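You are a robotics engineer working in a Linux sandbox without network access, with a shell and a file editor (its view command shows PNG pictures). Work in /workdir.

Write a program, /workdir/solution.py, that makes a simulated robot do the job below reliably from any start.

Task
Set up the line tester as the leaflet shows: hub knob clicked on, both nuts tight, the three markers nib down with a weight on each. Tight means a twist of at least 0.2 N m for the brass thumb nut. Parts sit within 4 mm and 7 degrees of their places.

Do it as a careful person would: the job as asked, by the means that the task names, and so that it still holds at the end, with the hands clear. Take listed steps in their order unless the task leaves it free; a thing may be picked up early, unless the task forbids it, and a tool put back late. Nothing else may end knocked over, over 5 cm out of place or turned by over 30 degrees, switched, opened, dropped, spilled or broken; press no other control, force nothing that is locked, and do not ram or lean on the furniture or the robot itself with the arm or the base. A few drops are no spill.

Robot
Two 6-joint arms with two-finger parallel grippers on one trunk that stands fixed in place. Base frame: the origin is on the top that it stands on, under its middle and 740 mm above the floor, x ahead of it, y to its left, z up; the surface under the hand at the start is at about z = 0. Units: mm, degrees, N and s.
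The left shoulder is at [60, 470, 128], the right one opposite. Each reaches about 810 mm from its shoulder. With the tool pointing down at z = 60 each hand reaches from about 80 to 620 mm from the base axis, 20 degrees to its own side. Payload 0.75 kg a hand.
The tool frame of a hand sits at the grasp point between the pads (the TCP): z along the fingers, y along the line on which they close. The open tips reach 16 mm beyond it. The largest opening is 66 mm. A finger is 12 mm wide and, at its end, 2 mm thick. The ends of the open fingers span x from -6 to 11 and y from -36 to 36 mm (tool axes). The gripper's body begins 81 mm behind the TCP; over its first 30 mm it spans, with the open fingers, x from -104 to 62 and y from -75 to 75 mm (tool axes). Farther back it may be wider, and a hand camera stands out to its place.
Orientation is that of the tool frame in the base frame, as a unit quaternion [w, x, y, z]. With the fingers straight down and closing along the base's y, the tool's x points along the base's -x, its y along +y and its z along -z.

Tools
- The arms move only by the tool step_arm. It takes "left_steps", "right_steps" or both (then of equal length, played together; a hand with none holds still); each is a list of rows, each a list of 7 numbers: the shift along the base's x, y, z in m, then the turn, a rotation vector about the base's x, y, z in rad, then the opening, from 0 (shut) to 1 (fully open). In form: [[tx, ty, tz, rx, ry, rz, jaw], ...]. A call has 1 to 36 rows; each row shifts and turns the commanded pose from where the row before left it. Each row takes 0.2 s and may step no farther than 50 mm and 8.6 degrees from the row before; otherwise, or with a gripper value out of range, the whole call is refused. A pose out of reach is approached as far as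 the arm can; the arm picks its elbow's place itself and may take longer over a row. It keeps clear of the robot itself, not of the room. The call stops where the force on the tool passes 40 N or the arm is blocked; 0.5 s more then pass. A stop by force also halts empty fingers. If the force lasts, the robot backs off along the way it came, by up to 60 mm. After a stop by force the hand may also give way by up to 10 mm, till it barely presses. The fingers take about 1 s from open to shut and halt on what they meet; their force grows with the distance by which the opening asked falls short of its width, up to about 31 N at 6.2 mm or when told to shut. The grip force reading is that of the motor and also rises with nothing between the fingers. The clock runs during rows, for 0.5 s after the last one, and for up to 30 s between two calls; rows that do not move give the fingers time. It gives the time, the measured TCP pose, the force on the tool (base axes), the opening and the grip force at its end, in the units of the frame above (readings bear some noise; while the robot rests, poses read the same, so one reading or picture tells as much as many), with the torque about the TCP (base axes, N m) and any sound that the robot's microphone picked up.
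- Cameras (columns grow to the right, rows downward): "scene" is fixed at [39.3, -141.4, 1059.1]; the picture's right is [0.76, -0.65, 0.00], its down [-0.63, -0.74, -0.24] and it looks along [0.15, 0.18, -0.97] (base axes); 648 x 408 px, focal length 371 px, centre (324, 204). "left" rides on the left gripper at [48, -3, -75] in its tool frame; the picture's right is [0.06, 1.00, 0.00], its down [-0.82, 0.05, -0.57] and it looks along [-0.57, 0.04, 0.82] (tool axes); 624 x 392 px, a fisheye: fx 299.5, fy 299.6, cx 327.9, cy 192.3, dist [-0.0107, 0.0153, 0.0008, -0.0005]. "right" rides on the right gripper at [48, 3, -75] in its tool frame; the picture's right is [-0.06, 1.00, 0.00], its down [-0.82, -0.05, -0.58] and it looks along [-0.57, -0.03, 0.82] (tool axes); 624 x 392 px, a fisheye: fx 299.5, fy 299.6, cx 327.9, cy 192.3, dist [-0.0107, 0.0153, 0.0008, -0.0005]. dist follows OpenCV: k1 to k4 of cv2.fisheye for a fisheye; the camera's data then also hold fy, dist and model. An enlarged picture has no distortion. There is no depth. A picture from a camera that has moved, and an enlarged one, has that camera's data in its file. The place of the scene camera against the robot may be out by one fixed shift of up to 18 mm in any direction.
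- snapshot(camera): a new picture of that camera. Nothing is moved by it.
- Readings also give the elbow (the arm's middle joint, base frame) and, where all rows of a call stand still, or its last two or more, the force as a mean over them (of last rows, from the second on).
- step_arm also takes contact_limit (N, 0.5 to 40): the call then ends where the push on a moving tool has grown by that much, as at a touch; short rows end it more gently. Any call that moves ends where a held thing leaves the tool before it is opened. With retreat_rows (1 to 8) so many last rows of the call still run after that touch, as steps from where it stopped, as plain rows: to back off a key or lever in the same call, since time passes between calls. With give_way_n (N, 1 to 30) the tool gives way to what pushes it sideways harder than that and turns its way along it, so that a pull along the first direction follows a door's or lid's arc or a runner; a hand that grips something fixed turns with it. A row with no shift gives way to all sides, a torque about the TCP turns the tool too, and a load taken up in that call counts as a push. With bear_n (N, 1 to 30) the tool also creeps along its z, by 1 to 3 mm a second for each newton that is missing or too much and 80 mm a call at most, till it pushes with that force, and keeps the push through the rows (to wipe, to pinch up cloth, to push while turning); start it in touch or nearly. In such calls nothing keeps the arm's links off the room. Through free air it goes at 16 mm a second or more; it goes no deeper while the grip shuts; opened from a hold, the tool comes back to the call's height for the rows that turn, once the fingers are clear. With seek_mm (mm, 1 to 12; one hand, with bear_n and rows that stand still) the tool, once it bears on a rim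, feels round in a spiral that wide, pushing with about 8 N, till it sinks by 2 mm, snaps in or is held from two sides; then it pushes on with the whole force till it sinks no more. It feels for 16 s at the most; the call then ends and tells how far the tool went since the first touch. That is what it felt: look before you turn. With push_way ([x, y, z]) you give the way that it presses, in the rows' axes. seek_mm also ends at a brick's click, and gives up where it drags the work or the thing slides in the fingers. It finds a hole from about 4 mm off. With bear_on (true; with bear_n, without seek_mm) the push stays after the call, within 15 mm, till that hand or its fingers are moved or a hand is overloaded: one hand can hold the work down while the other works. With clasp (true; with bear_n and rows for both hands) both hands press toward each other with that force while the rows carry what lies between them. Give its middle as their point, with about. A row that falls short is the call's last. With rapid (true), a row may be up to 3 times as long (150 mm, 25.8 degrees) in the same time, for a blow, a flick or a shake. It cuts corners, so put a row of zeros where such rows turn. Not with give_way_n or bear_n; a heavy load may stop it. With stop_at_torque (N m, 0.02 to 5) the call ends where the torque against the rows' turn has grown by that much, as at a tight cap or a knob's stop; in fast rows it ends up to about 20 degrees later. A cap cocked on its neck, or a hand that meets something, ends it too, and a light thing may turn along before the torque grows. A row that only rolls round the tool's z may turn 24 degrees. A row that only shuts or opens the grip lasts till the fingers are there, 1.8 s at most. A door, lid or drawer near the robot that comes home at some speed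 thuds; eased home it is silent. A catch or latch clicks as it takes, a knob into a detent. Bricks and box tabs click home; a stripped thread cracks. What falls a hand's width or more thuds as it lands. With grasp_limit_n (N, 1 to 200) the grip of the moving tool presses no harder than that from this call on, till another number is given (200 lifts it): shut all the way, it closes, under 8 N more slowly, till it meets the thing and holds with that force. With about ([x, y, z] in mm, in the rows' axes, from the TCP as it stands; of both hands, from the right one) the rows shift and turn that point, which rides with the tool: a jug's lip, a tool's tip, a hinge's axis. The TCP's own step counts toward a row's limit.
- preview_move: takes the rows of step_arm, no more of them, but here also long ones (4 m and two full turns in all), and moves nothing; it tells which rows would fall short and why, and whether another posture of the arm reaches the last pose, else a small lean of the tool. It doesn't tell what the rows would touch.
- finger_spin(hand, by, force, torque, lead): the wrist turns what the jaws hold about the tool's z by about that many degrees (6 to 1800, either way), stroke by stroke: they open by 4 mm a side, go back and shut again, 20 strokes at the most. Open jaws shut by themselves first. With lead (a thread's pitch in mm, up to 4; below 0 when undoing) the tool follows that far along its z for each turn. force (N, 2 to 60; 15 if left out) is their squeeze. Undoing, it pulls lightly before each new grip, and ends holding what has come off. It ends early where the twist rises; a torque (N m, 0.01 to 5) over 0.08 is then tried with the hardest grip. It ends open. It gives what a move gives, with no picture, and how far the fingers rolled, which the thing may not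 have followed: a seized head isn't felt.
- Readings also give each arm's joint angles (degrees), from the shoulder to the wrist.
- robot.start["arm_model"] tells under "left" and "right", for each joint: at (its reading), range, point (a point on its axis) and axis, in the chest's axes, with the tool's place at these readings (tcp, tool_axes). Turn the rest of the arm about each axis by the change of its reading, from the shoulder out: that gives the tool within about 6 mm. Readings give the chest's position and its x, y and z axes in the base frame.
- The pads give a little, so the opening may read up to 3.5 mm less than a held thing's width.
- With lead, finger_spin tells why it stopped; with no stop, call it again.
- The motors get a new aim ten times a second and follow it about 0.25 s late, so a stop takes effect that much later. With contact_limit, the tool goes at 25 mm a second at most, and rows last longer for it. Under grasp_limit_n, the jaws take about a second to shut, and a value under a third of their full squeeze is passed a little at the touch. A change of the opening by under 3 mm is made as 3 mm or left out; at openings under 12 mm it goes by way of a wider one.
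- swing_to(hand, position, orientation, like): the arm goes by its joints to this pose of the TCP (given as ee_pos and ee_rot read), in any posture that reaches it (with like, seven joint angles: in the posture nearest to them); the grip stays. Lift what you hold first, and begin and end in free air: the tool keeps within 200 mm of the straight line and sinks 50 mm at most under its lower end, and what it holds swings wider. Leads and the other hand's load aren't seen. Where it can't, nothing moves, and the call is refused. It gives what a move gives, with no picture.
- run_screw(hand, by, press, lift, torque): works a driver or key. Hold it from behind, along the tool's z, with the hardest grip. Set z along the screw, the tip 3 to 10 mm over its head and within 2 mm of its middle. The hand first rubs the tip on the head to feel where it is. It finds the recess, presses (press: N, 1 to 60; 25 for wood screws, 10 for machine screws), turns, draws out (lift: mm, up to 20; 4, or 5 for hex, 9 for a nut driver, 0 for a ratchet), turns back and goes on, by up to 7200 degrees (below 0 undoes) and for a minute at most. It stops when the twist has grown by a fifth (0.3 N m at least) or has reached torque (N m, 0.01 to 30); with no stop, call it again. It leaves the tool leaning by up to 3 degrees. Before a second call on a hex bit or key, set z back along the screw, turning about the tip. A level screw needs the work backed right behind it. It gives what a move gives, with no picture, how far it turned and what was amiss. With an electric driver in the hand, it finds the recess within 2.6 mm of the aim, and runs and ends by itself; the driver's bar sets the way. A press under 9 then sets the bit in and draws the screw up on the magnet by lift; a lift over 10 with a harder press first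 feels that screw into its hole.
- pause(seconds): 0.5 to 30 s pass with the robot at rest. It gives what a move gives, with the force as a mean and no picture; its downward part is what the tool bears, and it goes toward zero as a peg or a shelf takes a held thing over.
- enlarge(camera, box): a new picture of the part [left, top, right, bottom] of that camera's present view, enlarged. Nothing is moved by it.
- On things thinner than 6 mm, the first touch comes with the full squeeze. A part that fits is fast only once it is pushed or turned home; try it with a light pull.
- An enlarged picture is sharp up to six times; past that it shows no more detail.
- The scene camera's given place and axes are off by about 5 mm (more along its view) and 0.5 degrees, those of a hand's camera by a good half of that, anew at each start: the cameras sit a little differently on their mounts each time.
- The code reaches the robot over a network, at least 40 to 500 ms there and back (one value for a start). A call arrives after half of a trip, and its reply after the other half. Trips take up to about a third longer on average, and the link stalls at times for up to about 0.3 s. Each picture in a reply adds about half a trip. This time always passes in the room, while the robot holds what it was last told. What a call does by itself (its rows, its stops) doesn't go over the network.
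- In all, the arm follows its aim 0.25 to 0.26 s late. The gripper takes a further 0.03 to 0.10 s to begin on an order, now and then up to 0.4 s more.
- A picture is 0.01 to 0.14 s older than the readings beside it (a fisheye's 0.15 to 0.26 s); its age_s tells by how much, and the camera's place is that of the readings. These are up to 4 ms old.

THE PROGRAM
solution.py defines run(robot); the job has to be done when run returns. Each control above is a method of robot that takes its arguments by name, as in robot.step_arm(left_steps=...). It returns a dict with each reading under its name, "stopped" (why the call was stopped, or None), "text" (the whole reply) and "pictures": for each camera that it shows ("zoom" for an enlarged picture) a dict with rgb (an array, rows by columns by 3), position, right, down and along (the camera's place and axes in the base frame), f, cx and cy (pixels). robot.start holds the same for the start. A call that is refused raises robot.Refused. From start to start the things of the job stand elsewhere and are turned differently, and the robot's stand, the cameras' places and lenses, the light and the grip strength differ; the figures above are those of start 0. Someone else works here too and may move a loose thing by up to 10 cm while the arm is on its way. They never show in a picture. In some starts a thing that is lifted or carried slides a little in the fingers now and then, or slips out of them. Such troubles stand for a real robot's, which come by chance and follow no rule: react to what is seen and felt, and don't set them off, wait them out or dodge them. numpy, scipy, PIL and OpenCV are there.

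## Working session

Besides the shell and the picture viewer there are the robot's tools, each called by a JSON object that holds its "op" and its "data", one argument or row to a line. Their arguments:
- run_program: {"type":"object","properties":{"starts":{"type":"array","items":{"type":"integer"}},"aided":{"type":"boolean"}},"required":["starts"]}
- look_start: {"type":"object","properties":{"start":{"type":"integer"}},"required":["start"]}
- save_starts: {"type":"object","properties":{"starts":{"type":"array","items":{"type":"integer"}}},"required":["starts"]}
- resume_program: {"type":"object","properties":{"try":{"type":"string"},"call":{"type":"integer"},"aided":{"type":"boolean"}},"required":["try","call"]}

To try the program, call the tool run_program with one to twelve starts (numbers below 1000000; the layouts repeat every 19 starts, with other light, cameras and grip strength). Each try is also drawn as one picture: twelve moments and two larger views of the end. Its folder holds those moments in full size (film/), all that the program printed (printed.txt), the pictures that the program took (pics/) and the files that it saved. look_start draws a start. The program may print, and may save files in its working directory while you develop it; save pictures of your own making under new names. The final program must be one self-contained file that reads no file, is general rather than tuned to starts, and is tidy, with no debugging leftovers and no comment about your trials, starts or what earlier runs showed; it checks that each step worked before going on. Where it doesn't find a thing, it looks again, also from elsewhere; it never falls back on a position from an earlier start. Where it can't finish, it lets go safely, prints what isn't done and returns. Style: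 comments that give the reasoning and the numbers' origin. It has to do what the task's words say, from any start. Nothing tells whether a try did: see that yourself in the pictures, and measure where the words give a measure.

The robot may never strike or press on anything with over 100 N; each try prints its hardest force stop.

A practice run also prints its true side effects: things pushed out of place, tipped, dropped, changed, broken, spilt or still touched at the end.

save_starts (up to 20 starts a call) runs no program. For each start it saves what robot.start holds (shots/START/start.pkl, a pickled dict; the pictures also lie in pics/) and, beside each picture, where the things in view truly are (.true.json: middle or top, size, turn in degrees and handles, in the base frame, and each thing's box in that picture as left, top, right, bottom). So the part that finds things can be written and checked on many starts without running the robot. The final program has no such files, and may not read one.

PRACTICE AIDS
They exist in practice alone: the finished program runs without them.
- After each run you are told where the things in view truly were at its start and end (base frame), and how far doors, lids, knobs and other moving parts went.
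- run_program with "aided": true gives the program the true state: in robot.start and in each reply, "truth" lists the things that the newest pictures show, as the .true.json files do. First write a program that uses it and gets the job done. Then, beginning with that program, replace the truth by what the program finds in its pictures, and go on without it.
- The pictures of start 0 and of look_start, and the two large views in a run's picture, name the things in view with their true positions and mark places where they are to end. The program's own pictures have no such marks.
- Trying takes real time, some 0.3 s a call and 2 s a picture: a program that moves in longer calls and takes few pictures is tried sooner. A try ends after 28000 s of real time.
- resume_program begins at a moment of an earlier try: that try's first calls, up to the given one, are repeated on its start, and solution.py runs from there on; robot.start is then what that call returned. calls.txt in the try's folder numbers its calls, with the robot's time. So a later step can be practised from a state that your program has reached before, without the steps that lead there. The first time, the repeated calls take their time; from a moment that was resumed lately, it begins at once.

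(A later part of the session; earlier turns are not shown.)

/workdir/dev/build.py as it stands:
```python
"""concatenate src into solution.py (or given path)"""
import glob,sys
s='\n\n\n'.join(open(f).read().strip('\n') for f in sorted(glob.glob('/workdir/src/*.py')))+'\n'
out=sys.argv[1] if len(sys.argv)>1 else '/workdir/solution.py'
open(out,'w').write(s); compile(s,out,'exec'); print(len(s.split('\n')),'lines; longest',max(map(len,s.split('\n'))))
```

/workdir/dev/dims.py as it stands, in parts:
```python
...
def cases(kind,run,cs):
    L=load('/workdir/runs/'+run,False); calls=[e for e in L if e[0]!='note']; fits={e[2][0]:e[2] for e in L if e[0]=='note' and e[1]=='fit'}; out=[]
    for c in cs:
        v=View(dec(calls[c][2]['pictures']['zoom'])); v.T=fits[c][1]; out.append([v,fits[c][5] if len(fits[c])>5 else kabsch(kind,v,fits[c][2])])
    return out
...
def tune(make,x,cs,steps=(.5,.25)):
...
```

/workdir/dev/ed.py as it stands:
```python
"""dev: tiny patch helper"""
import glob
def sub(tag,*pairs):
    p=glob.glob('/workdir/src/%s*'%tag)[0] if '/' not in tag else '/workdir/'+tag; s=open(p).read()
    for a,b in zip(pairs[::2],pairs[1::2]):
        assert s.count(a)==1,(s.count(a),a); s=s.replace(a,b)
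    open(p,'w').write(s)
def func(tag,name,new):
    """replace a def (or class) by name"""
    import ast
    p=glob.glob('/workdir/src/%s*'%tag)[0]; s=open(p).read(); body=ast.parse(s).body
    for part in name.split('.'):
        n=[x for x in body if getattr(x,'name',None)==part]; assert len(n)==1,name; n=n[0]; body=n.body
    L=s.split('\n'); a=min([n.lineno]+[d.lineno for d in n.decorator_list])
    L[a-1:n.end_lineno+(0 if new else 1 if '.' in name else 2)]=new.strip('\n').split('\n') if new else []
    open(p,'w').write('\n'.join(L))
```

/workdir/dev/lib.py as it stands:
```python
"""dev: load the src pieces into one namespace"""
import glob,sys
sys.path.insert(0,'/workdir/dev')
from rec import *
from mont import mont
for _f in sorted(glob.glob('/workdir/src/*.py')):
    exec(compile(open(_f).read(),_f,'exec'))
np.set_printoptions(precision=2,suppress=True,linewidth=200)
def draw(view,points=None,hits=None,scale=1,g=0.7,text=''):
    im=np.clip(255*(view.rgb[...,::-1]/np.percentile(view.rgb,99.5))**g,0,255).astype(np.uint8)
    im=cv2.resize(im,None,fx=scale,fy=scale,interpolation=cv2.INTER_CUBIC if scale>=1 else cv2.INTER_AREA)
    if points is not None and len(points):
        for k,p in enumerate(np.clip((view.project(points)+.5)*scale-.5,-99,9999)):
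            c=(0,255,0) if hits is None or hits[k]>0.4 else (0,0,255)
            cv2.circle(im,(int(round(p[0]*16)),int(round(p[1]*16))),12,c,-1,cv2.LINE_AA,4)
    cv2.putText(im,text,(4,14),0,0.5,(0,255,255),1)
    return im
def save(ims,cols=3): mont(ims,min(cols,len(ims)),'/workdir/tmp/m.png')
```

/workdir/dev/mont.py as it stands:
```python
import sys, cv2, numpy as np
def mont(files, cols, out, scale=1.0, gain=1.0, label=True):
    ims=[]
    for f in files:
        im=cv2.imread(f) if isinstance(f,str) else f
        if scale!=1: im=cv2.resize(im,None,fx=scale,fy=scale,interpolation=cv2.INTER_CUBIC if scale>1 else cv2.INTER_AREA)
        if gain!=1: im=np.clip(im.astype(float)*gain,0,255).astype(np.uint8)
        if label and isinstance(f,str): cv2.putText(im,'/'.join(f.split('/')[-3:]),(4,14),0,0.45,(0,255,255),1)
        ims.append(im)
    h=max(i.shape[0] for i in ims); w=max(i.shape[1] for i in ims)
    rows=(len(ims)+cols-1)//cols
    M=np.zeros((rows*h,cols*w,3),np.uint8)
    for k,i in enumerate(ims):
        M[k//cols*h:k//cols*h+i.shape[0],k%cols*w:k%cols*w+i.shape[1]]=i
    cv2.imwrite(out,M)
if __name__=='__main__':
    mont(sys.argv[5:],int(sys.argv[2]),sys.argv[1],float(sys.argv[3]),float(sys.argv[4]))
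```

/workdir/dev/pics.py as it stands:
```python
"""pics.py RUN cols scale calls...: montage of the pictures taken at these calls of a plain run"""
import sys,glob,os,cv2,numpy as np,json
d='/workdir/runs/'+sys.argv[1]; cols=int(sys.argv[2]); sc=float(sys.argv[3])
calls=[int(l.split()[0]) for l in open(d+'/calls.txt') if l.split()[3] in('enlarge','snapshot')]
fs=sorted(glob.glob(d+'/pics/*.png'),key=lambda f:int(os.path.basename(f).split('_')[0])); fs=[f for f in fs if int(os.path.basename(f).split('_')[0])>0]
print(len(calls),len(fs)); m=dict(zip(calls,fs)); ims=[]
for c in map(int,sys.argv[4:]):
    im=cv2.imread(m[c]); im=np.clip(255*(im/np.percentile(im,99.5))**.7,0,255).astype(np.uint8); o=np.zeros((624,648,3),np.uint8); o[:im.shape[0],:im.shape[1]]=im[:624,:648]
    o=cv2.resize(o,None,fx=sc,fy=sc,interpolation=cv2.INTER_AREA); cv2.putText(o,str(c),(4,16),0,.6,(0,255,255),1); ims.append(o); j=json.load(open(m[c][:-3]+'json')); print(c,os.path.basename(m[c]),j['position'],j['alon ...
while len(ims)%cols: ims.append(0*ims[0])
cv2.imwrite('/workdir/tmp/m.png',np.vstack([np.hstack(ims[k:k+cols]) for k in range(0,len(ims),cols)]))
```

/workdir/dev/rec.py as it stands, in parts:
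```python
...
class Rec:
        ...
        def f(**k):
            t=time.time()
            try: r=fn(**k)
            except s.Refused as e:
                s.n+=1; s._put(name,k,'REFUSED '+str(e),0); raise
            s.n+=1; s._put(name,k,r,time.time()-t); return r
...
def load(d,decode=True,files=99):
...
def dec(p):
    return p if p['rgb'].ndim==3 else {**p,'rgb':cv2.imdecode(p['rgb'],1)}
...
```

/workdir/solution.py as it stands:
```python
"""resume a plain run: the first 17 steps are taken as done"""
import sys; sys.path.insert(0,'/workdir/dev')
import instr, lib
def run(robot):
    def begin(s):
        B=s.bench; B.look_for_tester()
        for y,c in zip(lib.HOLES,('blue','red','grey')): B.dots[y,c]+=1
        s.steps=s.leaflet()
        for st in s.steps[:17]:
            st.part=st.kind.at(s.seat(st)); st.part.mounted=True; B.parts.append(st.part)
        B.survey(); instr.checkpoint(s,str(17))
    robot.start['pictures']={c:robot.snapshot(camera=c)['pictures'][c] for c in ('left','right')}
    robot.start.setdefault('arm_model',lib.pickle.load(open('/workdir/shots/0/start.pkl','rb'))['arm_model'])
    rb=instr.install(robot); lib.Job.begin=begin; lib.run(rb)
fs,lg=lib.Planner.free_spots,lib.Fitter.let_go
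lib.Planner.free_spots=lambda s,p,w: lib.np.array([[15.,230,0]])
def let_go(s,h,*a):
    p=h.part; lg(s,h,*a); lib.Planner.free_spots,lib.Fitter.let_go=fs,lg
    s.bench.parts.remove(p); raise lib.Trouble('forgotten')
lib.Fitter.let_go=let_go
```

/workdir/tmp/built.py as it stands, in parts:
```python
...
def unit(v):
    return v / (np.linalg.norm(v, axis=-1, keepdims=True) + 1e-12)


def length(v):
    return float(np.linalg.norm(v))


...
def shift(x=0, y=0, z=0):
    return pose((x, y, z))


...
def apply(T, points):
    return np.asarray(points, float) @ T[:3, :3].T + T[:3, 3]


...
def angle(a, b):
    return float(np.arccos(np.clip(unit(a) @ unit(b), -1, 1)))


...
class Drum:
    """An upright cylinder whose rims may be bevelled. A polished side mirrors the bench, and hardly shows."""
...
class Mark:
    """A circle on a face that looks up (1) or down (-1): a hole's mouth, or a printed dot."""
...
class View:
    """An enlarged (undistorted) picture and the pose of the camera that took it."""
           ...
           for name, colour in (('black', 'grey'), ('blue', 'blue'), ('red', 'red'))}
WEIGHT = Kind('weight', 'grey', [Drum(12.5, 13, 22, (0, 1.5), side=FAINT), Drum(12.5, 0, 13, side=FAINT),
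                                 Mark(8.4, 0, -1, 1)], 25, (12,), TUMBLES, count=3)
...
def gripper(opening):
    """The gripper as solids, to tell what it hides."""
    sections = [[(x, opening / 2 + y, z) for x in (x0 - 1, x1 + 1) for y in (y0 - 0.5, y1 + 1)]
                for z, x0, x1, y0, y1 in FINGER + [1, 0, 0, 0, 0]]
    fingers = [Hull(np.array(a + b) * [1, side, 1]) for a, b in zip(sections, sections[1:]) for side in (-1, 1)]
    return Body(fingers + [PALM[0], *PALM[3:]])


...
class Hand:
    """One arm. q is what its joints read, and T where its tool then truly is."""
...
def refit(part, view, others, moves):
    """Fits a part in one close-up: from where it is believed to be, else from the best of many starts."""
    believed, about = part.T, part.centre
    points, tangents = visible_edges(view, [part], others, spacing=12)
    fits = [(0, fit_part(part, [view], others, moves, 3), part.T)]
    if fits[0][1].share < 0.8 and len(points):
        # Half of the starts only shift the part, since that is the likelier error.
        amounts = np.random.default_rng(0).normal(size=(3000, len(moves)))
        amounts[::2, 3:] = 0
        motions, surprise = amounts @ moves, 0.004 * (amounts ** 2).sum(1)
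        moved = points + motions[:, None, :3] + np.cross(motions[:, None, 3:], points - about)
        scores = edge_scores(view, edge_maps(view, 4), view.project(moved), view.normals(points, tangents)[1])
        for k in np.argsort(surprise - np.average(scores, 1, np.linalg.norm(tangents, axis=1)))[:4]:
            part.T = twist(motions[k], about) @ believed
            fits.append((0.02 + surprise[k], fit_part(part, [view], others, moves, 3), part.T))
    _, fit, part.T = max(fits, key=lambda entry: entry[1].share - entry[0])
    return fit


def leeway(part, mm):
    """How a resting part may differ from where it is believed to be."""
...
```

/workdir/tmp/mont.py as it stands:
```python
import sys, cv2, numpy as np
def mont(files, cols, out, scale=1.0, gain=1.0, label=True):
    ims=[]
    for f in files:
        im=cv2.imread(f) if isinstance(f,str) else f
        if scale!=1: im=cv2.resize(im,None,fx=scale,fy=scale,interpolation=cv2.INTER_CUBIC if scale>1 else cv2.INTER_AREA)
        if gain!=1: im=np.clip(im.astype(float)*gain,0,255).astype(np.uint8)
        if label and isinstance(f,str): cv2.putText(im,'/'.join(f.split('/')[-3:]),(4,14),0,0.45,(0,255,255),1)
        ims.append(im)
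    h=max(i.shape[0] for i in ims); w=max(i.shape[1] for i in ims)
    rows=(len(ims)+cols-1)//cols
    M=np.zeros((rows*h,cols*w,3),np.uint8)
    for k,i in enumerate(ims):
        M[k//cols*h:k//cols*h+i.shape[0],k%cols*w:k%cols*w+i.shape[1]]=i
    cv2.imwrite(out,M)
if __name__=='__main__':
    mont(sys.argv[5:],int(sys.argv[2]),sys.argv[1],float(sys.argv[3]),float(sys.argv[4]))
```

View /workdir/tmp/m.png

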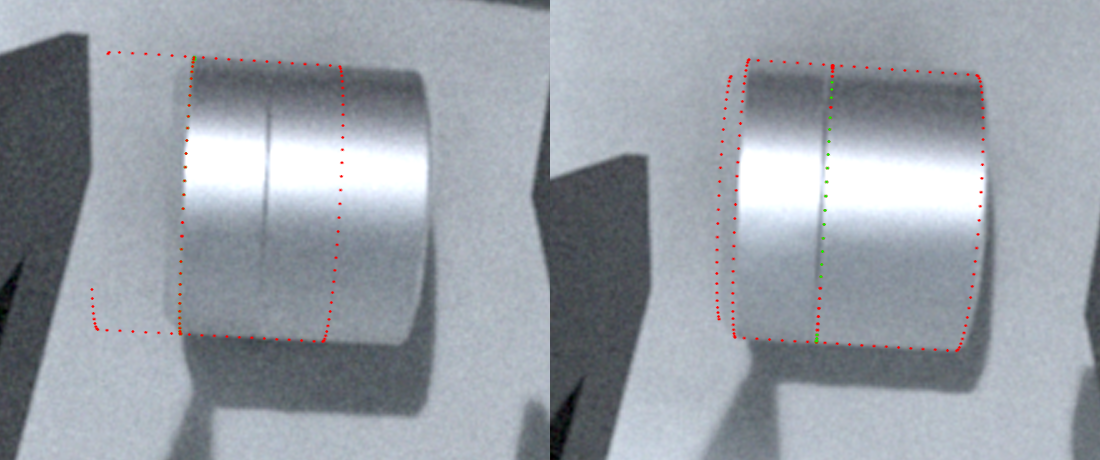

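```bash
cd /workdir && cat > /tmp/a.py <<'E'
from dims import *
import re
cs=[]
for run in ['032_start38','030_start38','027_start22','027_start27','027_start31','027_start34','023_start26','023_start30','023_start37']:
    n=[int(l.split()[0]) for l in open('runs/%s/trace.txt'%run) if re.search(r'measure .* weight rig',l) and float(l.split()[3].split('/')[0])>0.4]
    n=[c for c in n if not(run=='032_start38' and c==106)]
    for v,T in cases(WEIGHT,run,n): cs.append([v,T])
print(len(cs))
mk=lambda r,g,b,h,hb,fb:[Drum(r, g, 22, (0, b), side=FAINT), Drum(r, 0, g,(max(fb,0),0), side=FAINT), Mark(h, 0, -1, hb)]
x=tune(mk,[12.5,13,1.5,8.4,1,0],cs,(.6,.3,.15))
print([int(angle(v.eye-T[:3,3]-11*T[:3,2],T[:3,2])/DEG) for v,T in cs])
pickle.dump([(v.rgb,v.T,v.f,v.centre,T) for v,T in cs],open('/tmp/wcases.pkl','wb'))
E
time dev/py /tmp/a.py
```

```text
62
[12.5 13.   1.5  8.4  1.   0. ] [0.48 0.44 0.64 0.71 0.47 0.5  0.55 0.72 0.92 0.93 0.88 0.94 0.47 0.67 0.79 0.79 0.57 0.48 0.65 0.79 0.65 0.61 0.59 0.75 0.78 0.71 0.97 0.87 0.73 0.72 0.74 0.63 0.9  0.89 0.65 0.79 0.72 0.75 0.84
 0.87 0.65 0.72 0.76 0.8  0.87 0.89 0.64 0.7  0.74 0.76 0.9  0.93 0.65 0.79 0.68 0.77 0.73 0.53 0.77 0.91 0.81 0.88]
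[12.5 13.6  1.5  8.4  1.   0. ] [0.59 0.6  0.62 0.71 0.58 0.67 0.55 0.72 0.92 0.92 0.88 0.95 0.55 0.76 0.8  0.8  0.57 0.5  0.65 0.78 0.75 0.76 0.58 0.74 0.77 0.7  0.97 0.88 0.73 0.71 0.72 0.61 0.9  0.89 0.64 0.8  0.74 0.75 0.85
 0.87 0.84 0.85 0.78 0.8  0.88 0.89 0.62 0.68 0.73 0.75 0.9  0.94 0.65 0.77 0.7  0.77 0.71 0.5  0.75 0.91 0.81 0.88]
[12.5 13.6  1.5  8.4  1.   0. ] [0.59 0.6  0.62 0.71 0.58 0.67 0.55 0.72 0.92 0.92 0.88 0.95 0.55 0.76 0.8  0.8  0.57 0.5  0.65 0.78 0.75 0.76 0.58 0.74 0.77 0.7  0.97 0.88 0.73 0.71 0.72 0.61 0.9  0.89 0.64 0.8  0.74 0.75 0.85
 0.87 0.84 0.85 0.78 0.8  0.88 0.89 0.62 0.68 0.73 0.75 0.9  0.94 0.65 0.77 0.7  0.77 0.71 0.5  0.75 0.91 0.81 0.88]
[12.5  13.6   1.5   8.4   1.    0.15] [0.62 0.62 0.64 0.71 0.59 0.68 0.55 0.72 0.92 0.92 0.88 0.95 0.58 0.78 0.8  0.8  0.55 0.5  0.66 0.78 0.75 0.78 0.59 0.74 0.77 0.71 0.97 0.88 0.73 0.71 0.73 0.61 0.9  0.89 0.64 0.8  0.74 0.75 0.85
 0.86 0.81 0.84 0.79 0.8  0.88 0.89 0.62 0.68 0.74 0.76 0.9  0.94 0.66 0.78 0.7  0.77 0.72 0.5  0.75 0.91 0.81 0.87]
[87, 87, 45, 21, 86, 85, 46, 21, 7, 6, 7, 6, 74, 74, 46, 24, 23, 16, 46, 23, 88, 90, 46, 22, 13, 14, 5, 5, 14, 11, 21, 22, 6, 5, 39, 15, 8, 13, 7, 6, 91, 91, 51, 25, 6, 5, 21, 22, 22, 20, 5, 5, 49, 25, 48, 21, 20, 23, 6, 5, 6, 6]
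real	0m46.691s
user	0m45.354s
sys	0m1.231s
```

```bash
cd /workdir && cat > /tmp/e.py <<'E'
from ed import *
sub('30','Drum(12.5, 13, 22, (0, 1.5), side=FAINT), Drum(12.5, 0, 13, side=FAINT)','Drum(12.5, 13.6, 22, (0, 1.5), side=FAINT), Drum(12.5, 0, 13.6, side=FAINT)')
sub('48','''    _, fit, part.T = max(fits, key=lambda entry: entry[1].share - entry[0])
''','''    # Edges that a shift hides behind a finger count as missed.
    least = max(fits[0][1].count, 1)
    _, fit, part.T = max(fits, key=lambda entry: entry[1].hits.sum() / max(entry[1].count, least) - entry[0])
''')
E
dev/py /tmp/e.py; cat > /tmp/a.py <<'E'
from lib import *
import re
# replay all logged measures from a perturbed belief: how often does the fit come back to the logged pose?
rng=np.random.default_rng(1); import instr, collections; bad=collections.Counter(); n=collections.Counter()
for run in ['032_start38','030_start38','027_start22','027_start27','023_start26','023_start30']:
    L=load('runs/'+run,False); calls=[e for e in L if e[0]!='note']; fits={e[2][0]:e[2] for e in L if e[0]=='note' and e[1]=='fit'}
    for l in open('runs/%s/trace.txt'%run):
        m=re.search(r'measure (\S+)/\d+ moved \[(.*?)\] (.*?) rig',l)
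        if not m or float(m[1])<.4 or m[3] not in ('weight','nut','bush','sleeve','hub knob'): continue
        c=int(l.split()[0]); v=View(dec(calls[c][2]['pictures']['zoom'])); v.T=fits[c][1]; T=fits[c][5]; side=calls[c][1]['camera']
        if (run,c)==('032_start38',106): T=shift(7.6,0,0)@T
        w=next(calls[k][2][side+'_grip_width'] for k in range(c,0,-1) if isinstance(calls[k][2],dict) and side+'_grip_width' in calls[k][2])
        st=calls[0][2]; st={**st,'pictures':{k:dec(p) for k,p in st['pictures'].items()}}
        import types; h=Hand(types.SimpleNamespace(start=st),side); v.screens=[gripper(round(w)).at(v.T@inv(h.mount))]
        for rep in range(3 if m[3]=='weight' else 1):
            p=instr.NAMES[m[3]].at(shift(*rng.normal(0,2.5,2),0)@T); f=refit(p,v,[],leeway(p,3)); e=length(np.cross(p.centre-apply(T,p.middle),unit(p.centre-v.eye))); n[m[3]]+=1
            if e>1.5: bad[m[3]]+=1; print(run,c,m[3],'%.1f %.2f was'%(e,f.share),m[1])
print(n,bad)
E
time dev/py /tmp/a.py
```

```text
Counter({'weight': 135, 'nut': 86, 'bush': 41, 'sleeve': 18, 'hub knob': 12}) Counter()
real	0m43.340s
user	0m42.494s
sys	0m0.763s
```

```bash
cd /workdir && for r in runs/01[6-9]_* runs/02[037]_*; do [ -f $r/trace.txt ] && awk -v r=${r##*/} '/STEP/{st=$4" "$5" "$6} /TROUBLE/{$1=$2=$3=""; print r, "[" st "]" substr($0,1,95)}' $r/trace.txt; done | sed 's/stopped in row [0-9]* ([a-z]* hand)://; s/  */ /g' | uniq | head -50
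```

```text
016_start10 [18 weight ] the weight does not sit in its place
016_start10 [18 weight ] the weight is not where it was put
016_start15 [9 nut ] no way to take the nut
016_start15 [9 nut ] the nut does not go down onto its place
016_start15 [9 nut ] no way to take the nut
016_start5 [2 turntable ] the turntable is not where it was
016_start5 [13 black marker] the black marker does not sit in its place
016_start5 [14 blue marker] the blue marker does not sit in its place
016_start5 [16 weight ] the weight does not sit in its place
016_start5 [17 weight ] the weight does not sit in its place
016_start8 [1 bearing ring] the bearing ring sits too far askew in the fingers
016_start8 [2 turntable ] the turntable does not go down onto its place
016_start8 [15 red marker] no red marker is to be seen
017_start15 [9 nut ] no way to take the nut
017_start15 [9 nut ] no nut is to be seen
017_start15 [16 weight ] the weight is not where it was
017_start15 [16 weight ] a pose is out of the left arm's reach
017_start15 [16 weight ] the weight is not where it was
017_start15 [16 weight ] a pose is out of the left arm's reach
017_start15 [16 weight ] no weight is to be seen
017_start15 [16 weight ] the weight is not where it was
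017_start15 [16 weight ] 7 attempts have failed
017_start3 [6 sleeve ] the right arm stopped: the held thing left the tool; the comm
017_start3 [6 sleeve ] no way to take the sleeve
017_start3 [6 sleeve ] 7 attempts have failed
017_start8 [1 bearing ring] the right arm stopped: the force on the tool passed its limi
017_start8 [17 weight ] the weight does not sit in its place
017_start8 [17 weight ] the weight is not where it was put
017_start8 [17 weight ] the weight is not where it was
017_start8 [17 weight ] 7 attempts have failed
017_start9 [3 card ] the card does not go over the hub
017_start9 [16 weight ] the weight is not where it was
017_start9 [16 weight ] a pose is out of the left arm's reach
017_start9 [16 weight ] no weight is to be seen
017_start9 [16 weight ] the weight is not where it was
017_start9 [16 weight ] 7 attempts have failed
018_start12 [13 blue marker] the blue marker does not sit in its place
018_start12 [15 black marker] the black marker does not sit in its place
018_start12 [16 weight ] no way to take the weight
018_start12 [16 weight ] 7 attempts have failed
018_start16 [6 sleeve ] no free way for the right arm
018_start16 [9 nut ] no nut is to be seen
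018_start16 [9 nut ] no way to take the nut
018_start16 [9 nut ] 7 attempts have failed
018_start3 [13 blue marker] the blue marker does not sit in its place
018_start3 [15 black marker] the black marker does not sit in its place
018_start3 [16 weight ] no way to take the weight
018_start3 [16 weight ] 7 attempts have failed
018_start9 [3 card ] the card does not go over the hub
018_start9 [17 weight ] no way to take the weight
```

```bash
cd /workdir && for r in runs/019_* runs/02[037]_*; do [ -f $r/trace.txt ] && awk -v r=${r##*/} '/STEP/{st=$4" "$5" "$6} /TROUBLE/{$1=$2=$3=""; print r, "[" st "]" substr($0,1,95)}' $r/trace.txt; done | sed 's/stopped in row [0-9]* ([a-z]* hand)://; s/  */ /g' | uniq | head -50; dev/py dev/build.py
```

```text
019_start20 [16 weight ] the weight is not where it was
019_start25 [12 bush ] the bush is not where it was
019_start25 [16 weight ] the weight is not where it was
019_start28 [11 bush ] the bush is not where it was
019_start28 [14 red marker] the red marker does not sit in its place
019_start35 [6 sleeve ] no free way for the right arm
020_start21 [1 bearing ring] the bearing ring is not where it was
020_start21 [9 nut ] the left arm stopped: the held thing left the tool; the comman
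020_start30 [2 turntable ] the left arm stopped: the held thing left the tool; the comman
020_start32 [16 weight ] no way to the weight
020_start32 [16 weight ] 7 attempts have failed
020_start36 [12 bush ] the bush is not squarely in the fingers
020_start36 [12 bush ] the right arm stopped: out of reach
020_start37 [8 nut ] the nut is not where it was
023_start26 [3 card ] the card is not where it was
023_start26 [12 bush ] the bush is not where it was
023_start30 [1 bearing ring] the right arm stopped: the held thing left the tool; the comm
027_start27 [2 turntable ] the turntable does not go down onto its place
2371 lines; longest 120
```

{"op": "run_program", "data": {
  "starts": [57,39,40,41]
}}

```text
start 57: the program ran to its end; ended at 2711 s after 1179 calls; force stops 0; side effects: none; picture: runs/033_start57/film.png
truly, at the start (base frame, mm): bearing ring middle [334.0, -381.0, 13.0], turned -11.0 degrees; black turntable middle [401.0, 240.0, 24.0], turned -90.0 degrees; round test card middle [409.0, -300.0, 40.0], turned -90.0 degrees; spacer sleeve middle [273.0, 135.0, 38.0], turned 64.0 degrees; spacer sleeve middle [396.0, -194.0, 38.0], turned -177.0 degrees; yellow bridge middle [209.0, -30.0, 25.0], turned -90.0 degrees; guide bush middle [265.0, -323.0, 23.0], turned 2.0 degrees; black sample marker middle [268.0, 245.0, 82.0], turned -90.0 degrees; steel weight middle [203.0, 284.0, 20.0], turned -105.0 degrees; guide bush middle [302.0, -216.0, 23.0], turned 174.0 degrees; blue sample marker middle [268.0, 185.0, 82.0], turned -90.0 degrees; steel weight middle [151.0, 343.0, 12.0], turned -88.0 degrees; guide bush middle [242.0, -267.0, 23.0], turned -123.0 degrees; red sample marker middle [268.0, 305.0, 82.0],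 turned -90.0 degrees; steel weight middle [261.0, 362.0, 13.0], turned 178.0 degrees; red hub knob middle [224.0, -372.0, 21.0], turned -117.0 degrees
truly, at the end (base frame, mm): bearing ring middle [358.0, -49.0, 25.0], turned 16.0 degrees; black turntable middle [358.0, -49.0, 44.0], turned 89.0 degrees; round test card middle [358.0, -48.0, 38.0], turned -166.0 degrees; spacer sleeve middle [366.0, 65.0, 50.0], turned -110.0 degrees; spacer sleeve middle [350.0, -162.0, 50.0], turned -153.0 degrees; yellow bridge middle [358.0, -49.0, 85.0], turned -94.0 degrees; guide bush middle [363.0, 25.0, 93.0], turned -132.0 degrees; black sample marker middle [362.0, 26.0, 108.0], turned 41.0 degrees; steel weight middle [359.0, -13.0, 173.0], turned 115.0 degrees; guide bush middle [360.0, -15.0, 93.0], turned 172.0 degrees; blue sample marker middle [360.0, -15.0, 108.0], turned 44.0 degrees; steel weight middle [362.0, 27.0, 173.0], turned 60.0 degrees; guide bush middle [354.0, -104.0, 93.0], turned -110.0 degrees; red sample marker middle [353.0, -105.0, 108.0], turned -13.0 degrees; steel weight middle [353.0, -106.0, 173.0], turned 52.0 degrees; red hub knob middle [358.0, -49.0, 51.0], turned -76.0 degrees
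Trouble: the right arm stopped: stopped in row 16 (right hand): the held thing left the tool; the commanded pose is now the measured one.
Trouble: the sleeve does not go down onto its place.
Trouble: the left arm stopped: stopped in row 9 (left hand): the held thing left the tool; the commanded pose is now the measured one.
A nut is tight: the wrist read 0.33 N m.
Trouble: the nut is not squarely in the fingers.
A nut is tight: the wrist read 0.33 N m.
The line tester is set up.

start 39: the program ran to its end; ended at 1637 s after 747 calls; force stops 0; side effects: none; picture: runs/033_start39/film.png
truly, at the start (base frame, mm): bearing ring middle [320.0, -419.0, 10.0], turned -15.0 degrees; black turntable middle [401.0, 240.0, 24.0], turned -90.0 degrees; round test card middle [409.0, -300.0, 40.0], turned -90.0 degrees; spacer sleeve middle [487.0, -32.0, 38.0], turned -162.0 degrees; spacer sleeve middle [273.0, -235.0, 38.0], turned 14.0 degrees; yellow bridge middle [209.0, -30.0, 25.0], turned -90.0 degrees; guide bush middle [244.0, -323.0, 23.0], turned -161.0 degrees; black sample marker middle [268.0, 245.0, 82.0], turned -90.0 degrees; steel weight middle [396.0, 396.0, 11.0], turned 49.0 degrees; guide bush middle [187.0, -228.0, 23.0], turned -15.0 degrees; blue sample marker middle [268.0, 185.0, 82.0], turned -90.0 degrees; steel weight middle [201.0, 144.0, 20.0], turned -164.0 degrees; guide bush middle [418.0, -397.0, 23.0], turned 170.0 degrees; red sample marker middle [268.0, 305.0, 82.0], turned -90.0 degrees; steel weight middle [213.0, 291.0, 20.0], turned -134.0 degrees; red hub knob middle [227.0, -401.0, 21.0], turned 144.0 degrees
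truly, at the end (base frame, mm): black turntable middle [357.0, -29.0, 44.0], turned 32.0 degrees; round test card middle [358.0, -29.0, 38.0], turned -29.0 degrees; spacer sleeve middle [358.0, 85.0, 50.0], turned 173.0 degrees; spacer sleeve middle [357.0, -143.0, 50.0], turned 14.0 degrees; yellow bridge middle [357.0, -29.0, 85.0], turned -90.0 degrees; guide bush middle [357.0, -84.0, 93.0], turned -131.0 degrees; black sample marker middle [356.0, 45.0, 108.0], turned 45.0 degrees; steel weight middle [355.0, 45.0, 173.0], turned 154.0 degrees; guide bush middle [357.0, 4.0, 93.0], turned 134.0 degrees; blue sample marker middle [357.0, 4.0, 108.0], turned 14.0 degrees; steel weight middle [357.0, 3.0, 173.0], turned 1.0 degrees; guide bush middle [357.0, 45.0, 93.0], turned 66.0 degrees; red sample marker middle [356.0, -83.0, 108.0], turned -42.0 degrees; steel weight middle [355.0, -82.0, 173.0], turned 136.0 degrees; red hub knob middle [357.0, -29.0, 51.0], turned -47.0 degrees; brass thumb nut middle [358.0, -143.0, 98.0], turned -14.0 degrees
A nut is tight: the wrist read 0.30 N m.
A nut is tight: the wrist read 0.31 N m.
The line tester is set up.

start 40: the program ran to its end; ended at 2236 s after 1082 calls; force stops 0; side effects: none; picture: runs/033_start40/film.png
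truly, at the start (base frame, mm): bearing ring middle [268.0, -309.0, 13.0], turned 71.0 degrees; black turntable middle [401.0, 240.0, 24.0], turned -90.0 degrees; round test card middle [409.0, -300.0, 40.0], turned -90.0 degrees; spacer sleeve middle [371.0, -439.0, 10.0], turned -2.0 degrees; spacer sleeve middle [301.0, -228.0, 38.0], turned -77.0 degrees; yellow bridge middle [209.0, -30.0, 25.0], turned -90.0 degrees; guide bush middle [362.0, -213.0, 23.0], turned 3.0 degrees; black sample marker middle [268.0, 245.0, 82.0], turned -90.0 degrees; steel weight middle [245.0, 343.0, 20.0], turned 123.0 degrees; guide bush middle [257.0, -390.0, 23.0], turned 84.0 degrees; blue sample marker middle [268.0, 185.0, 82.0], turned -90.0 degrees; steel weight middle [210.0, 198.0, 20.0], turned -154.0 degrees; guide bush middle [103.0, -222.0, 14.0], turned -95.0 degrees; red sample marker middle [268.0, 305.0, 82.0], turned -90.0 degrees; steel weight middle [179.0, 368.0, 12.0], turned -155.0 degrees; red hub knob middle [214.0, -375.0, 21.0], turned -90.0 degrees
truly, at the end (base frame, mm): bearing ring middle [358.0, -30.0, 25.0], turned 84.0 degrees; black turntable middle [358.0, -30.0, 44.0], turned 32.0 degrees; round test card middle [358.0, -31.0, 38.0], turned -90.0 degrees; spacer sleeve middle [359.0, 84.0, 50.0], turned -136.0 degrees; spacer sleeve middle [358.0, -145.0, 50.0], turned -78.0 degrees; yellow bridge middle [359.0, -30.0, 85.0], turned -90.0 degrees; guide bush middle [359.0, 4.0, 93.0], turned -104.0 degrees; black sample marker middle [360.0, 44.0, 108.0], turned 48.0 degrees; steel weight middle [361.0, 45.0, 173.0], turned 64.0 degrees; guide bush middle [360.0, 44.0, 93.0], turned -38.0 degrees; blue sample marker middle [359.0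, 4.0, 108.0], turned 45.0 degrees; steel weight middle [358.0, 4.0, 173.0], turned 131.0 degrees; guide bush middle [359.0, -85.0, 93.0], turned -45.0 degrees; red sample marker middle [359.0, -85.0, 108.0], turned -17.0 degrees; steel weight middle [361.0, -85.0, 173.0], turned 34.0 degrees; red hub knob middle [358.0, -30.0, 51.0], turned 15.0 degrees
A nut is tight: the wrist read 0.30 N m.
A nut is tight: the wrist read 0.32 N m.
Trouble: the bush is not where it was put.
Trouble: the left arm stopped: stopped in row 8 (left hand): the held thing left the tool; the commanded pose is now the measured one.
The line tester is set up.

start 41: the program ran to its end; ended at 2186 s after 852 calls; force stops 0; side effects: none; picture: runs/033_start41/film.png
truly, at the start (base frame, mm): bearing ring middle [508.0, -143.0, 10.0], turned -84.0 degrees; black turntable middle [401.0, 240.0, 24.0], turned -90.0 degrees; round test card middle [409.0, -300.0, 40.0], turned -90.0 degrees; spacer sleeve middle [279.0, -205.0, 38.0], turned -90.0 degrees; spacer sleeve middle [230.0, -442.0, 10.0], turned -175.0 degrees; yellow bridge middle [209.0, -30.0, 25.0], turned -90.0 degrees; guide bush middle [570.0, -222.0, 14.0], turned 78.0 degrees; black sample marker middle [268.0, 245.0, 82.0], turned -90.0 degrees; steel weight middle [274.0, 346.0, 20.0], turned 116.0 degrees; guide bush middle [214.0, -262.0, 23.0], turned -90.0 degrees; blue sample marker middle [268.0, 185.0, 82.0], turned -90.0 degrees; steel weight middle [207.0, 374.0, 12.0], turned -6.0 degrees; guide bush middle [224.0, -313.0, 23.0], turned -63.0 degrees; red sample marker middle [268.0, 305.0, 82.0], turned -90.0 degrees; steel weight middle [216.0, 218.0, 20.0], turned -107.0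 degrees; red hub knob middle [283.0, -379.0, 21.0], turned 146.0 degrees
truly, at the end (base frame, mm): black turntable middle [357.0, -29.0, 44.0], turned 30.0 degrees; round test card middle [357.0, -30.0, 38.0], turned -83.0 degrees; spacer sleeve middle [358.0, -143.0, 50.0], turned -75.0 degrees; spacer sleeve middle [357.0, 85.0, 50.0], turned -135.0 degrees; yellow bridge middle [356.0, -30.0, 85.0], turned -90.0 degrees; guide bush middle [357.0, -85.0, 93.0], turned 13.0 degrees; black sample marker middle [355.0, 44.0, 108.0], turned -1.0 degrees; steel weight middle [356.0, -87.0, 173.0], turned 176.0 degrees; guide bush middle [357.0, 4.0, 93.0], turned 105.0 degrees; blue sample marker middle [357.0, 4.0, 108.0], turned 60.0 degrees; steel weight middle [354.0, 45.0, 173.0], turned 153.0 degrees; guide bush middle [356.0, 44.0, 93.0], turned 133.0 degrees; red sample marker middle [356.0, -86.0, 108.0], turned 0.0 degrees; steel weight middle [358.0, 4.0, 173.0], turned 132.0 degrees; red hub knob middle [357.0, -29.0, 51.0], turned 161.0 degrees; brass thumb nut middle [357.0, -143.0, 98.0], turned 40.0 degrees
A nut is tight: the wrist read 0.31 N m.
A nut is tight: the wrist read 0.31 N m.
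The line tester is set up.
```

```bash
cd /workdir && cat > dev/seq.py <<'E'
"""seq.py RUN [a b]: calls of a plain run; S = scene picture, L/R hand pictures (w = wide)"""
import sys,glob,os,json
d='/workdir/runs/'+sys.argv[1]; rows=[l.split() for l in open(d+'/calls.txt')]
fs=sorted(glob.glob(d+'/pics/*.json'),key=lambda f:int(os.path.basename(f).split('_')[0])); sc=json.load(open(d+'/pics/000_scene.json'))['position']; fs=iter([f for f in fs if int(os.path.basename(f).split('_')[0])>0])
out=[]
for r in rows:
    t={'step_arm':'.','swing_to':'~'}.get(r[3])
    if not t: j=json.load(open(next(fs))); t='S' if j['position']==sc else 'w' if j['f']<345 else 'p'; t=t if r[3]=='enlarge' else 'O'
    out.append((int(r[0]),float(r[1]),t))
if len(sys.argv)>2: print(' '.join('%d%s%s'%(c,t,'%.0f'%(s-out[c-2][1]) if t in '.~' else '') for c,s,t in out if int(sys.argv[2])<=c<=int(sys.argv[3])))
else: print(' '.join('%d(%ds)'%(c,s) for k,(c,s,t) in enumerate(out) if t=='S' and out[k-1][2] not in 'SO'))
E
python3 dev/seq.py 033_start57; python3 dev/pics.py 033_start57 4 0.5 $(python3 dev/seq.py 033_start57 | sed 's/([0-9]*s)//g') >/dev/null; python3 -c "
import cv2,numpy as np
im=cv2.imread('tmp/m.png'); cv2.imwrite('tmp/m.png',im[im.max((1,2))>0])"
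```

```text
129(269s) 364(829s) 422(956s) 538(1195s) 784(1725s) 817(1814s) 899(1994s) 1149(2632s)
```

View /workdir/tmp/m.png

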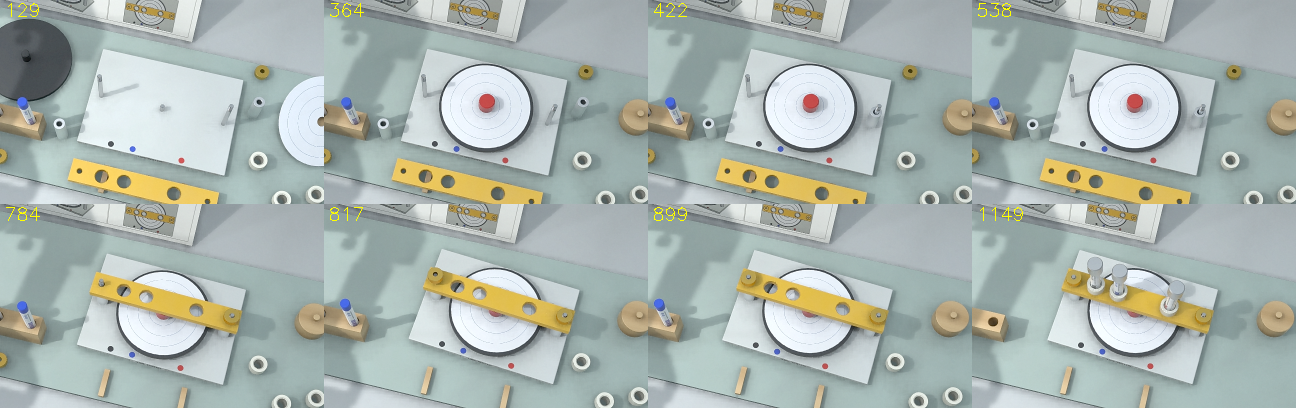

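```bash
cd /workdir && python3 dev/seq.py 033_start57 364 425;echo; python3 dev/seq.py 033_start57 625 830; echo; python3 dev/seq.py 033_start39 290 390
```

```text
364S 365.8 366w 367p 368.3 369.3 370.2 371.2 372.1 373.3 374p 375.5 376w 377p 378.4 379.3 380.3 381.3 382.2 383.2 384.4 385.1 386.3 387p 388.9 389.8 390.1 391w 392p 393.3 394.2 395.2 396.1 397.2 398p 399.6 400w 401p 402.2 403w 404p 405.3 406w 407p 408.3 409w 410p 411.3 412.5 413w 414p 415.3 416.2 417.2 418.3 419p 420.2 421.7 422S 423.7 424w 425p

625.7 626w 627p 628.9 629.1 630w 631p 632.8 633.3 634w 635p 636.8 637.1 638w 639p 640.12 641.3 642w 643p 644.3 645.3 646.2 647.1 648.3 649p 650.8 651.4 652w 653p 654.3 655.2 656.3 657.2 658.2 659.3 660.2 661.3 662p 663.8 664.8 665w 666w 667.3 668.2 669.2 670.2 671.3 672.1 673.2 674w 675.6 676w 677w 678.3 679.2 680.3 681.3 682.3 683.3 684.2 685.2 686.2 687.2 688.3 689w 690.7 691w 692p 693.3 694.2 695.3 696.1 697.2 698p 699.4 700w 701p 702.3 703.3 704.2 705.2 706.3 707.2 708.2 709.1 710.3 711.1 712.4 713p 714.3 715.3 716.1 717.2 718.5 719.1 720.4 721p 722.1 723.2 724.5 725.1 726.4 727p 728.3 729.1 730.1 731.5 732.1 733.4 734p 735.3 736.3 737.1 738.1 739.5 740.1 741.4 742p 743.3 744.3 745.1 746.1 747.5 748.1 749.4 750p 751.3 752.1 753.2 754.8 755.7 756.2 757.4 758p 759.3 760.1 761.1 762.3 763.1 764~1 765.2 766p 767.3 768.2 769.3 770.1 771.1 772.1 773.1 774.1 775.1 776.1 777.1 778.1 779.1 780.2 781p 782.8 783.3 784S 785.11 786.6 787w 788p 789.3 790.3 791.3 792.2 793.1 794.3 795p 796.9 797.4 798w 799p 800.4 801.3 802.3 803.3 804.2 805.1 806.3 807.1 808.4 809p 810.3 811.1 812.1 813.1 814.2 815.8 816.2 817S 818.8 819w 820p 821.6 822w 823p 824.8 825.1 826w 827p 828.5 829w 830p

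290.2 291.1 292.2 293w 294.9 295w 296p 297.2 298.2 299.2 300.1 301.2 302p 303.6 304w 305p 306.3 307.2 308.2 309.2 310.1 311.3 312.2 313.4 314p 315.3 316.1 317.1 318.5 319.1 320.4 321p 322.1 323.1 324.5 325.1 326.4 327p 328.2 329.1 330.1 331.5 332.1 333.4 334p 335.3 336.1 337.1 338.5 339.1 340.4 341p 342.1 343.1 344.5 345.1 346.4 347p 348.1 349.1 350.8 351.7 352.1 353.4 354p 355.1 356.2 357.3 358.1 359~1 360.1 361p 362.2 363.2 364.2 365.1 366.1 367.1 368.1 369.1 370.1 371.1 372.1 373.1 374.2 375p 376.8 377.3 378S 379.14 380w 381p 382.3 383.3 384.2 385.1 386.2 387p 388.4 389w 390p
```

```bash
cd /workdir && python3 dev/pics.py 033_start57 6 0.34 701 713 721 727 734 742 750 758 766 781 799 809
```

```text
503 503
701 756_zoom.png [339.7, -166.2, 221.5] [0.3692, 0.4393, -0.819]
713 768_zoom.png [399.6, -119.2, 184.5] [-0.476, -0.3062, -0.8244]
721 776_zoom.png [400.6, -116.9, 191.8] [-0.4709, -0.3249, -0.8203]
727 782_zoom.png [400.9, -116.3, 191.1] [-0.4724, -0.3241, -0.8196]
734 790_zoom.png [399.9, -116.3, 189.9] [-0.4701, -0.328, -0.8193]
742 798_zoom.png [398.4, -117.5, 185.4] [-0.4752, -0.3276, -0.8166]
750 806_zoom.png [396.3, -118.0, 182.6] [-0.4739, -0.335, -0.8144]
758 814_zoom.png [393.8, -118.8, 185.3] [-0.4694, -0.3323, -0.8181]
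766 822_zoom.png [390.4, -120.4, 184.1] [-0.4644, -0.3346, -0.82]
781 838_zoom.png [390.8, -128.5, 214.8] [-0.507, -0.2742, -0.8171]
799 856_zoom.png [337.4, 102.6, 223.0] [0.387, -0.4033, -0.8292]
809 867_zoom.png [392.5, 55.0, 181.7] [-0.2335, 0.521, -0.821]
```

View /workdir/tmp/m.png

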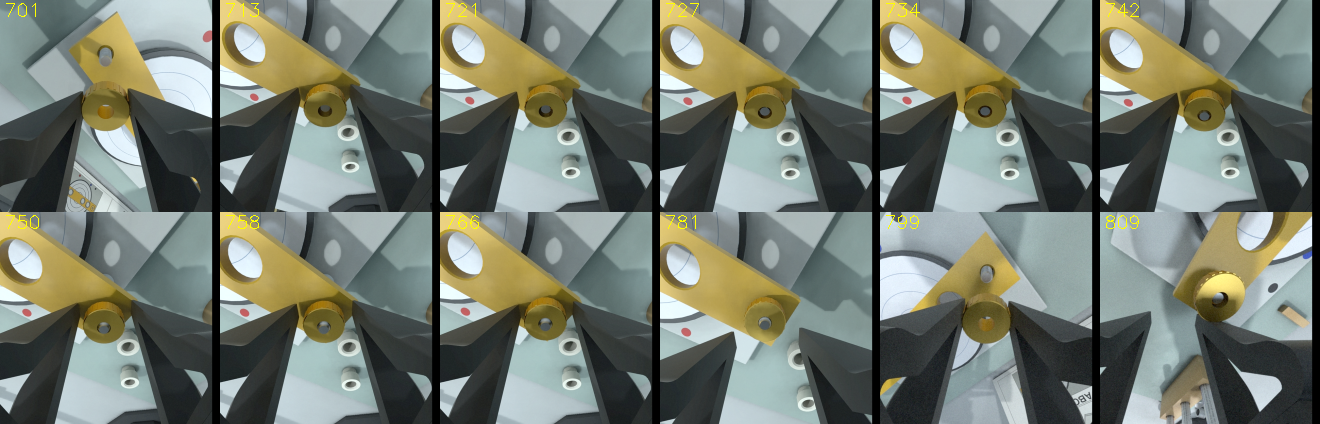

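```bash
cd /workdir && ls && wc -l solution.py src/* dev/src/* 2>/dev/null
```

```text
dev
pics
runs
shots
solution.py
src
start0
tmp
  2370 solution.py
   268 src/10_geometry.py
   213 src/20_vision.py
    82 src/30_kit.py
   144 src/40_arm.py
   258 src/45_hand.py
   142 src/48_search.py
   481 src/50_bench.py
   171 src/60_plan.py
   395 src/70_job.py
   199 src/80_run.py
  4723 total
```

```bash
cd /workdir; ls runs | tail -20
```

```text
023_start37
024_start33
025_start33
026_start33
027_start22
027_start27
027_start31
027_start34
028_start38
028_start43
028_start48
028_start51
029_start38
030_start38
031_start38
032_start38
033_start39
033_start40
033_start41
033_start57
```

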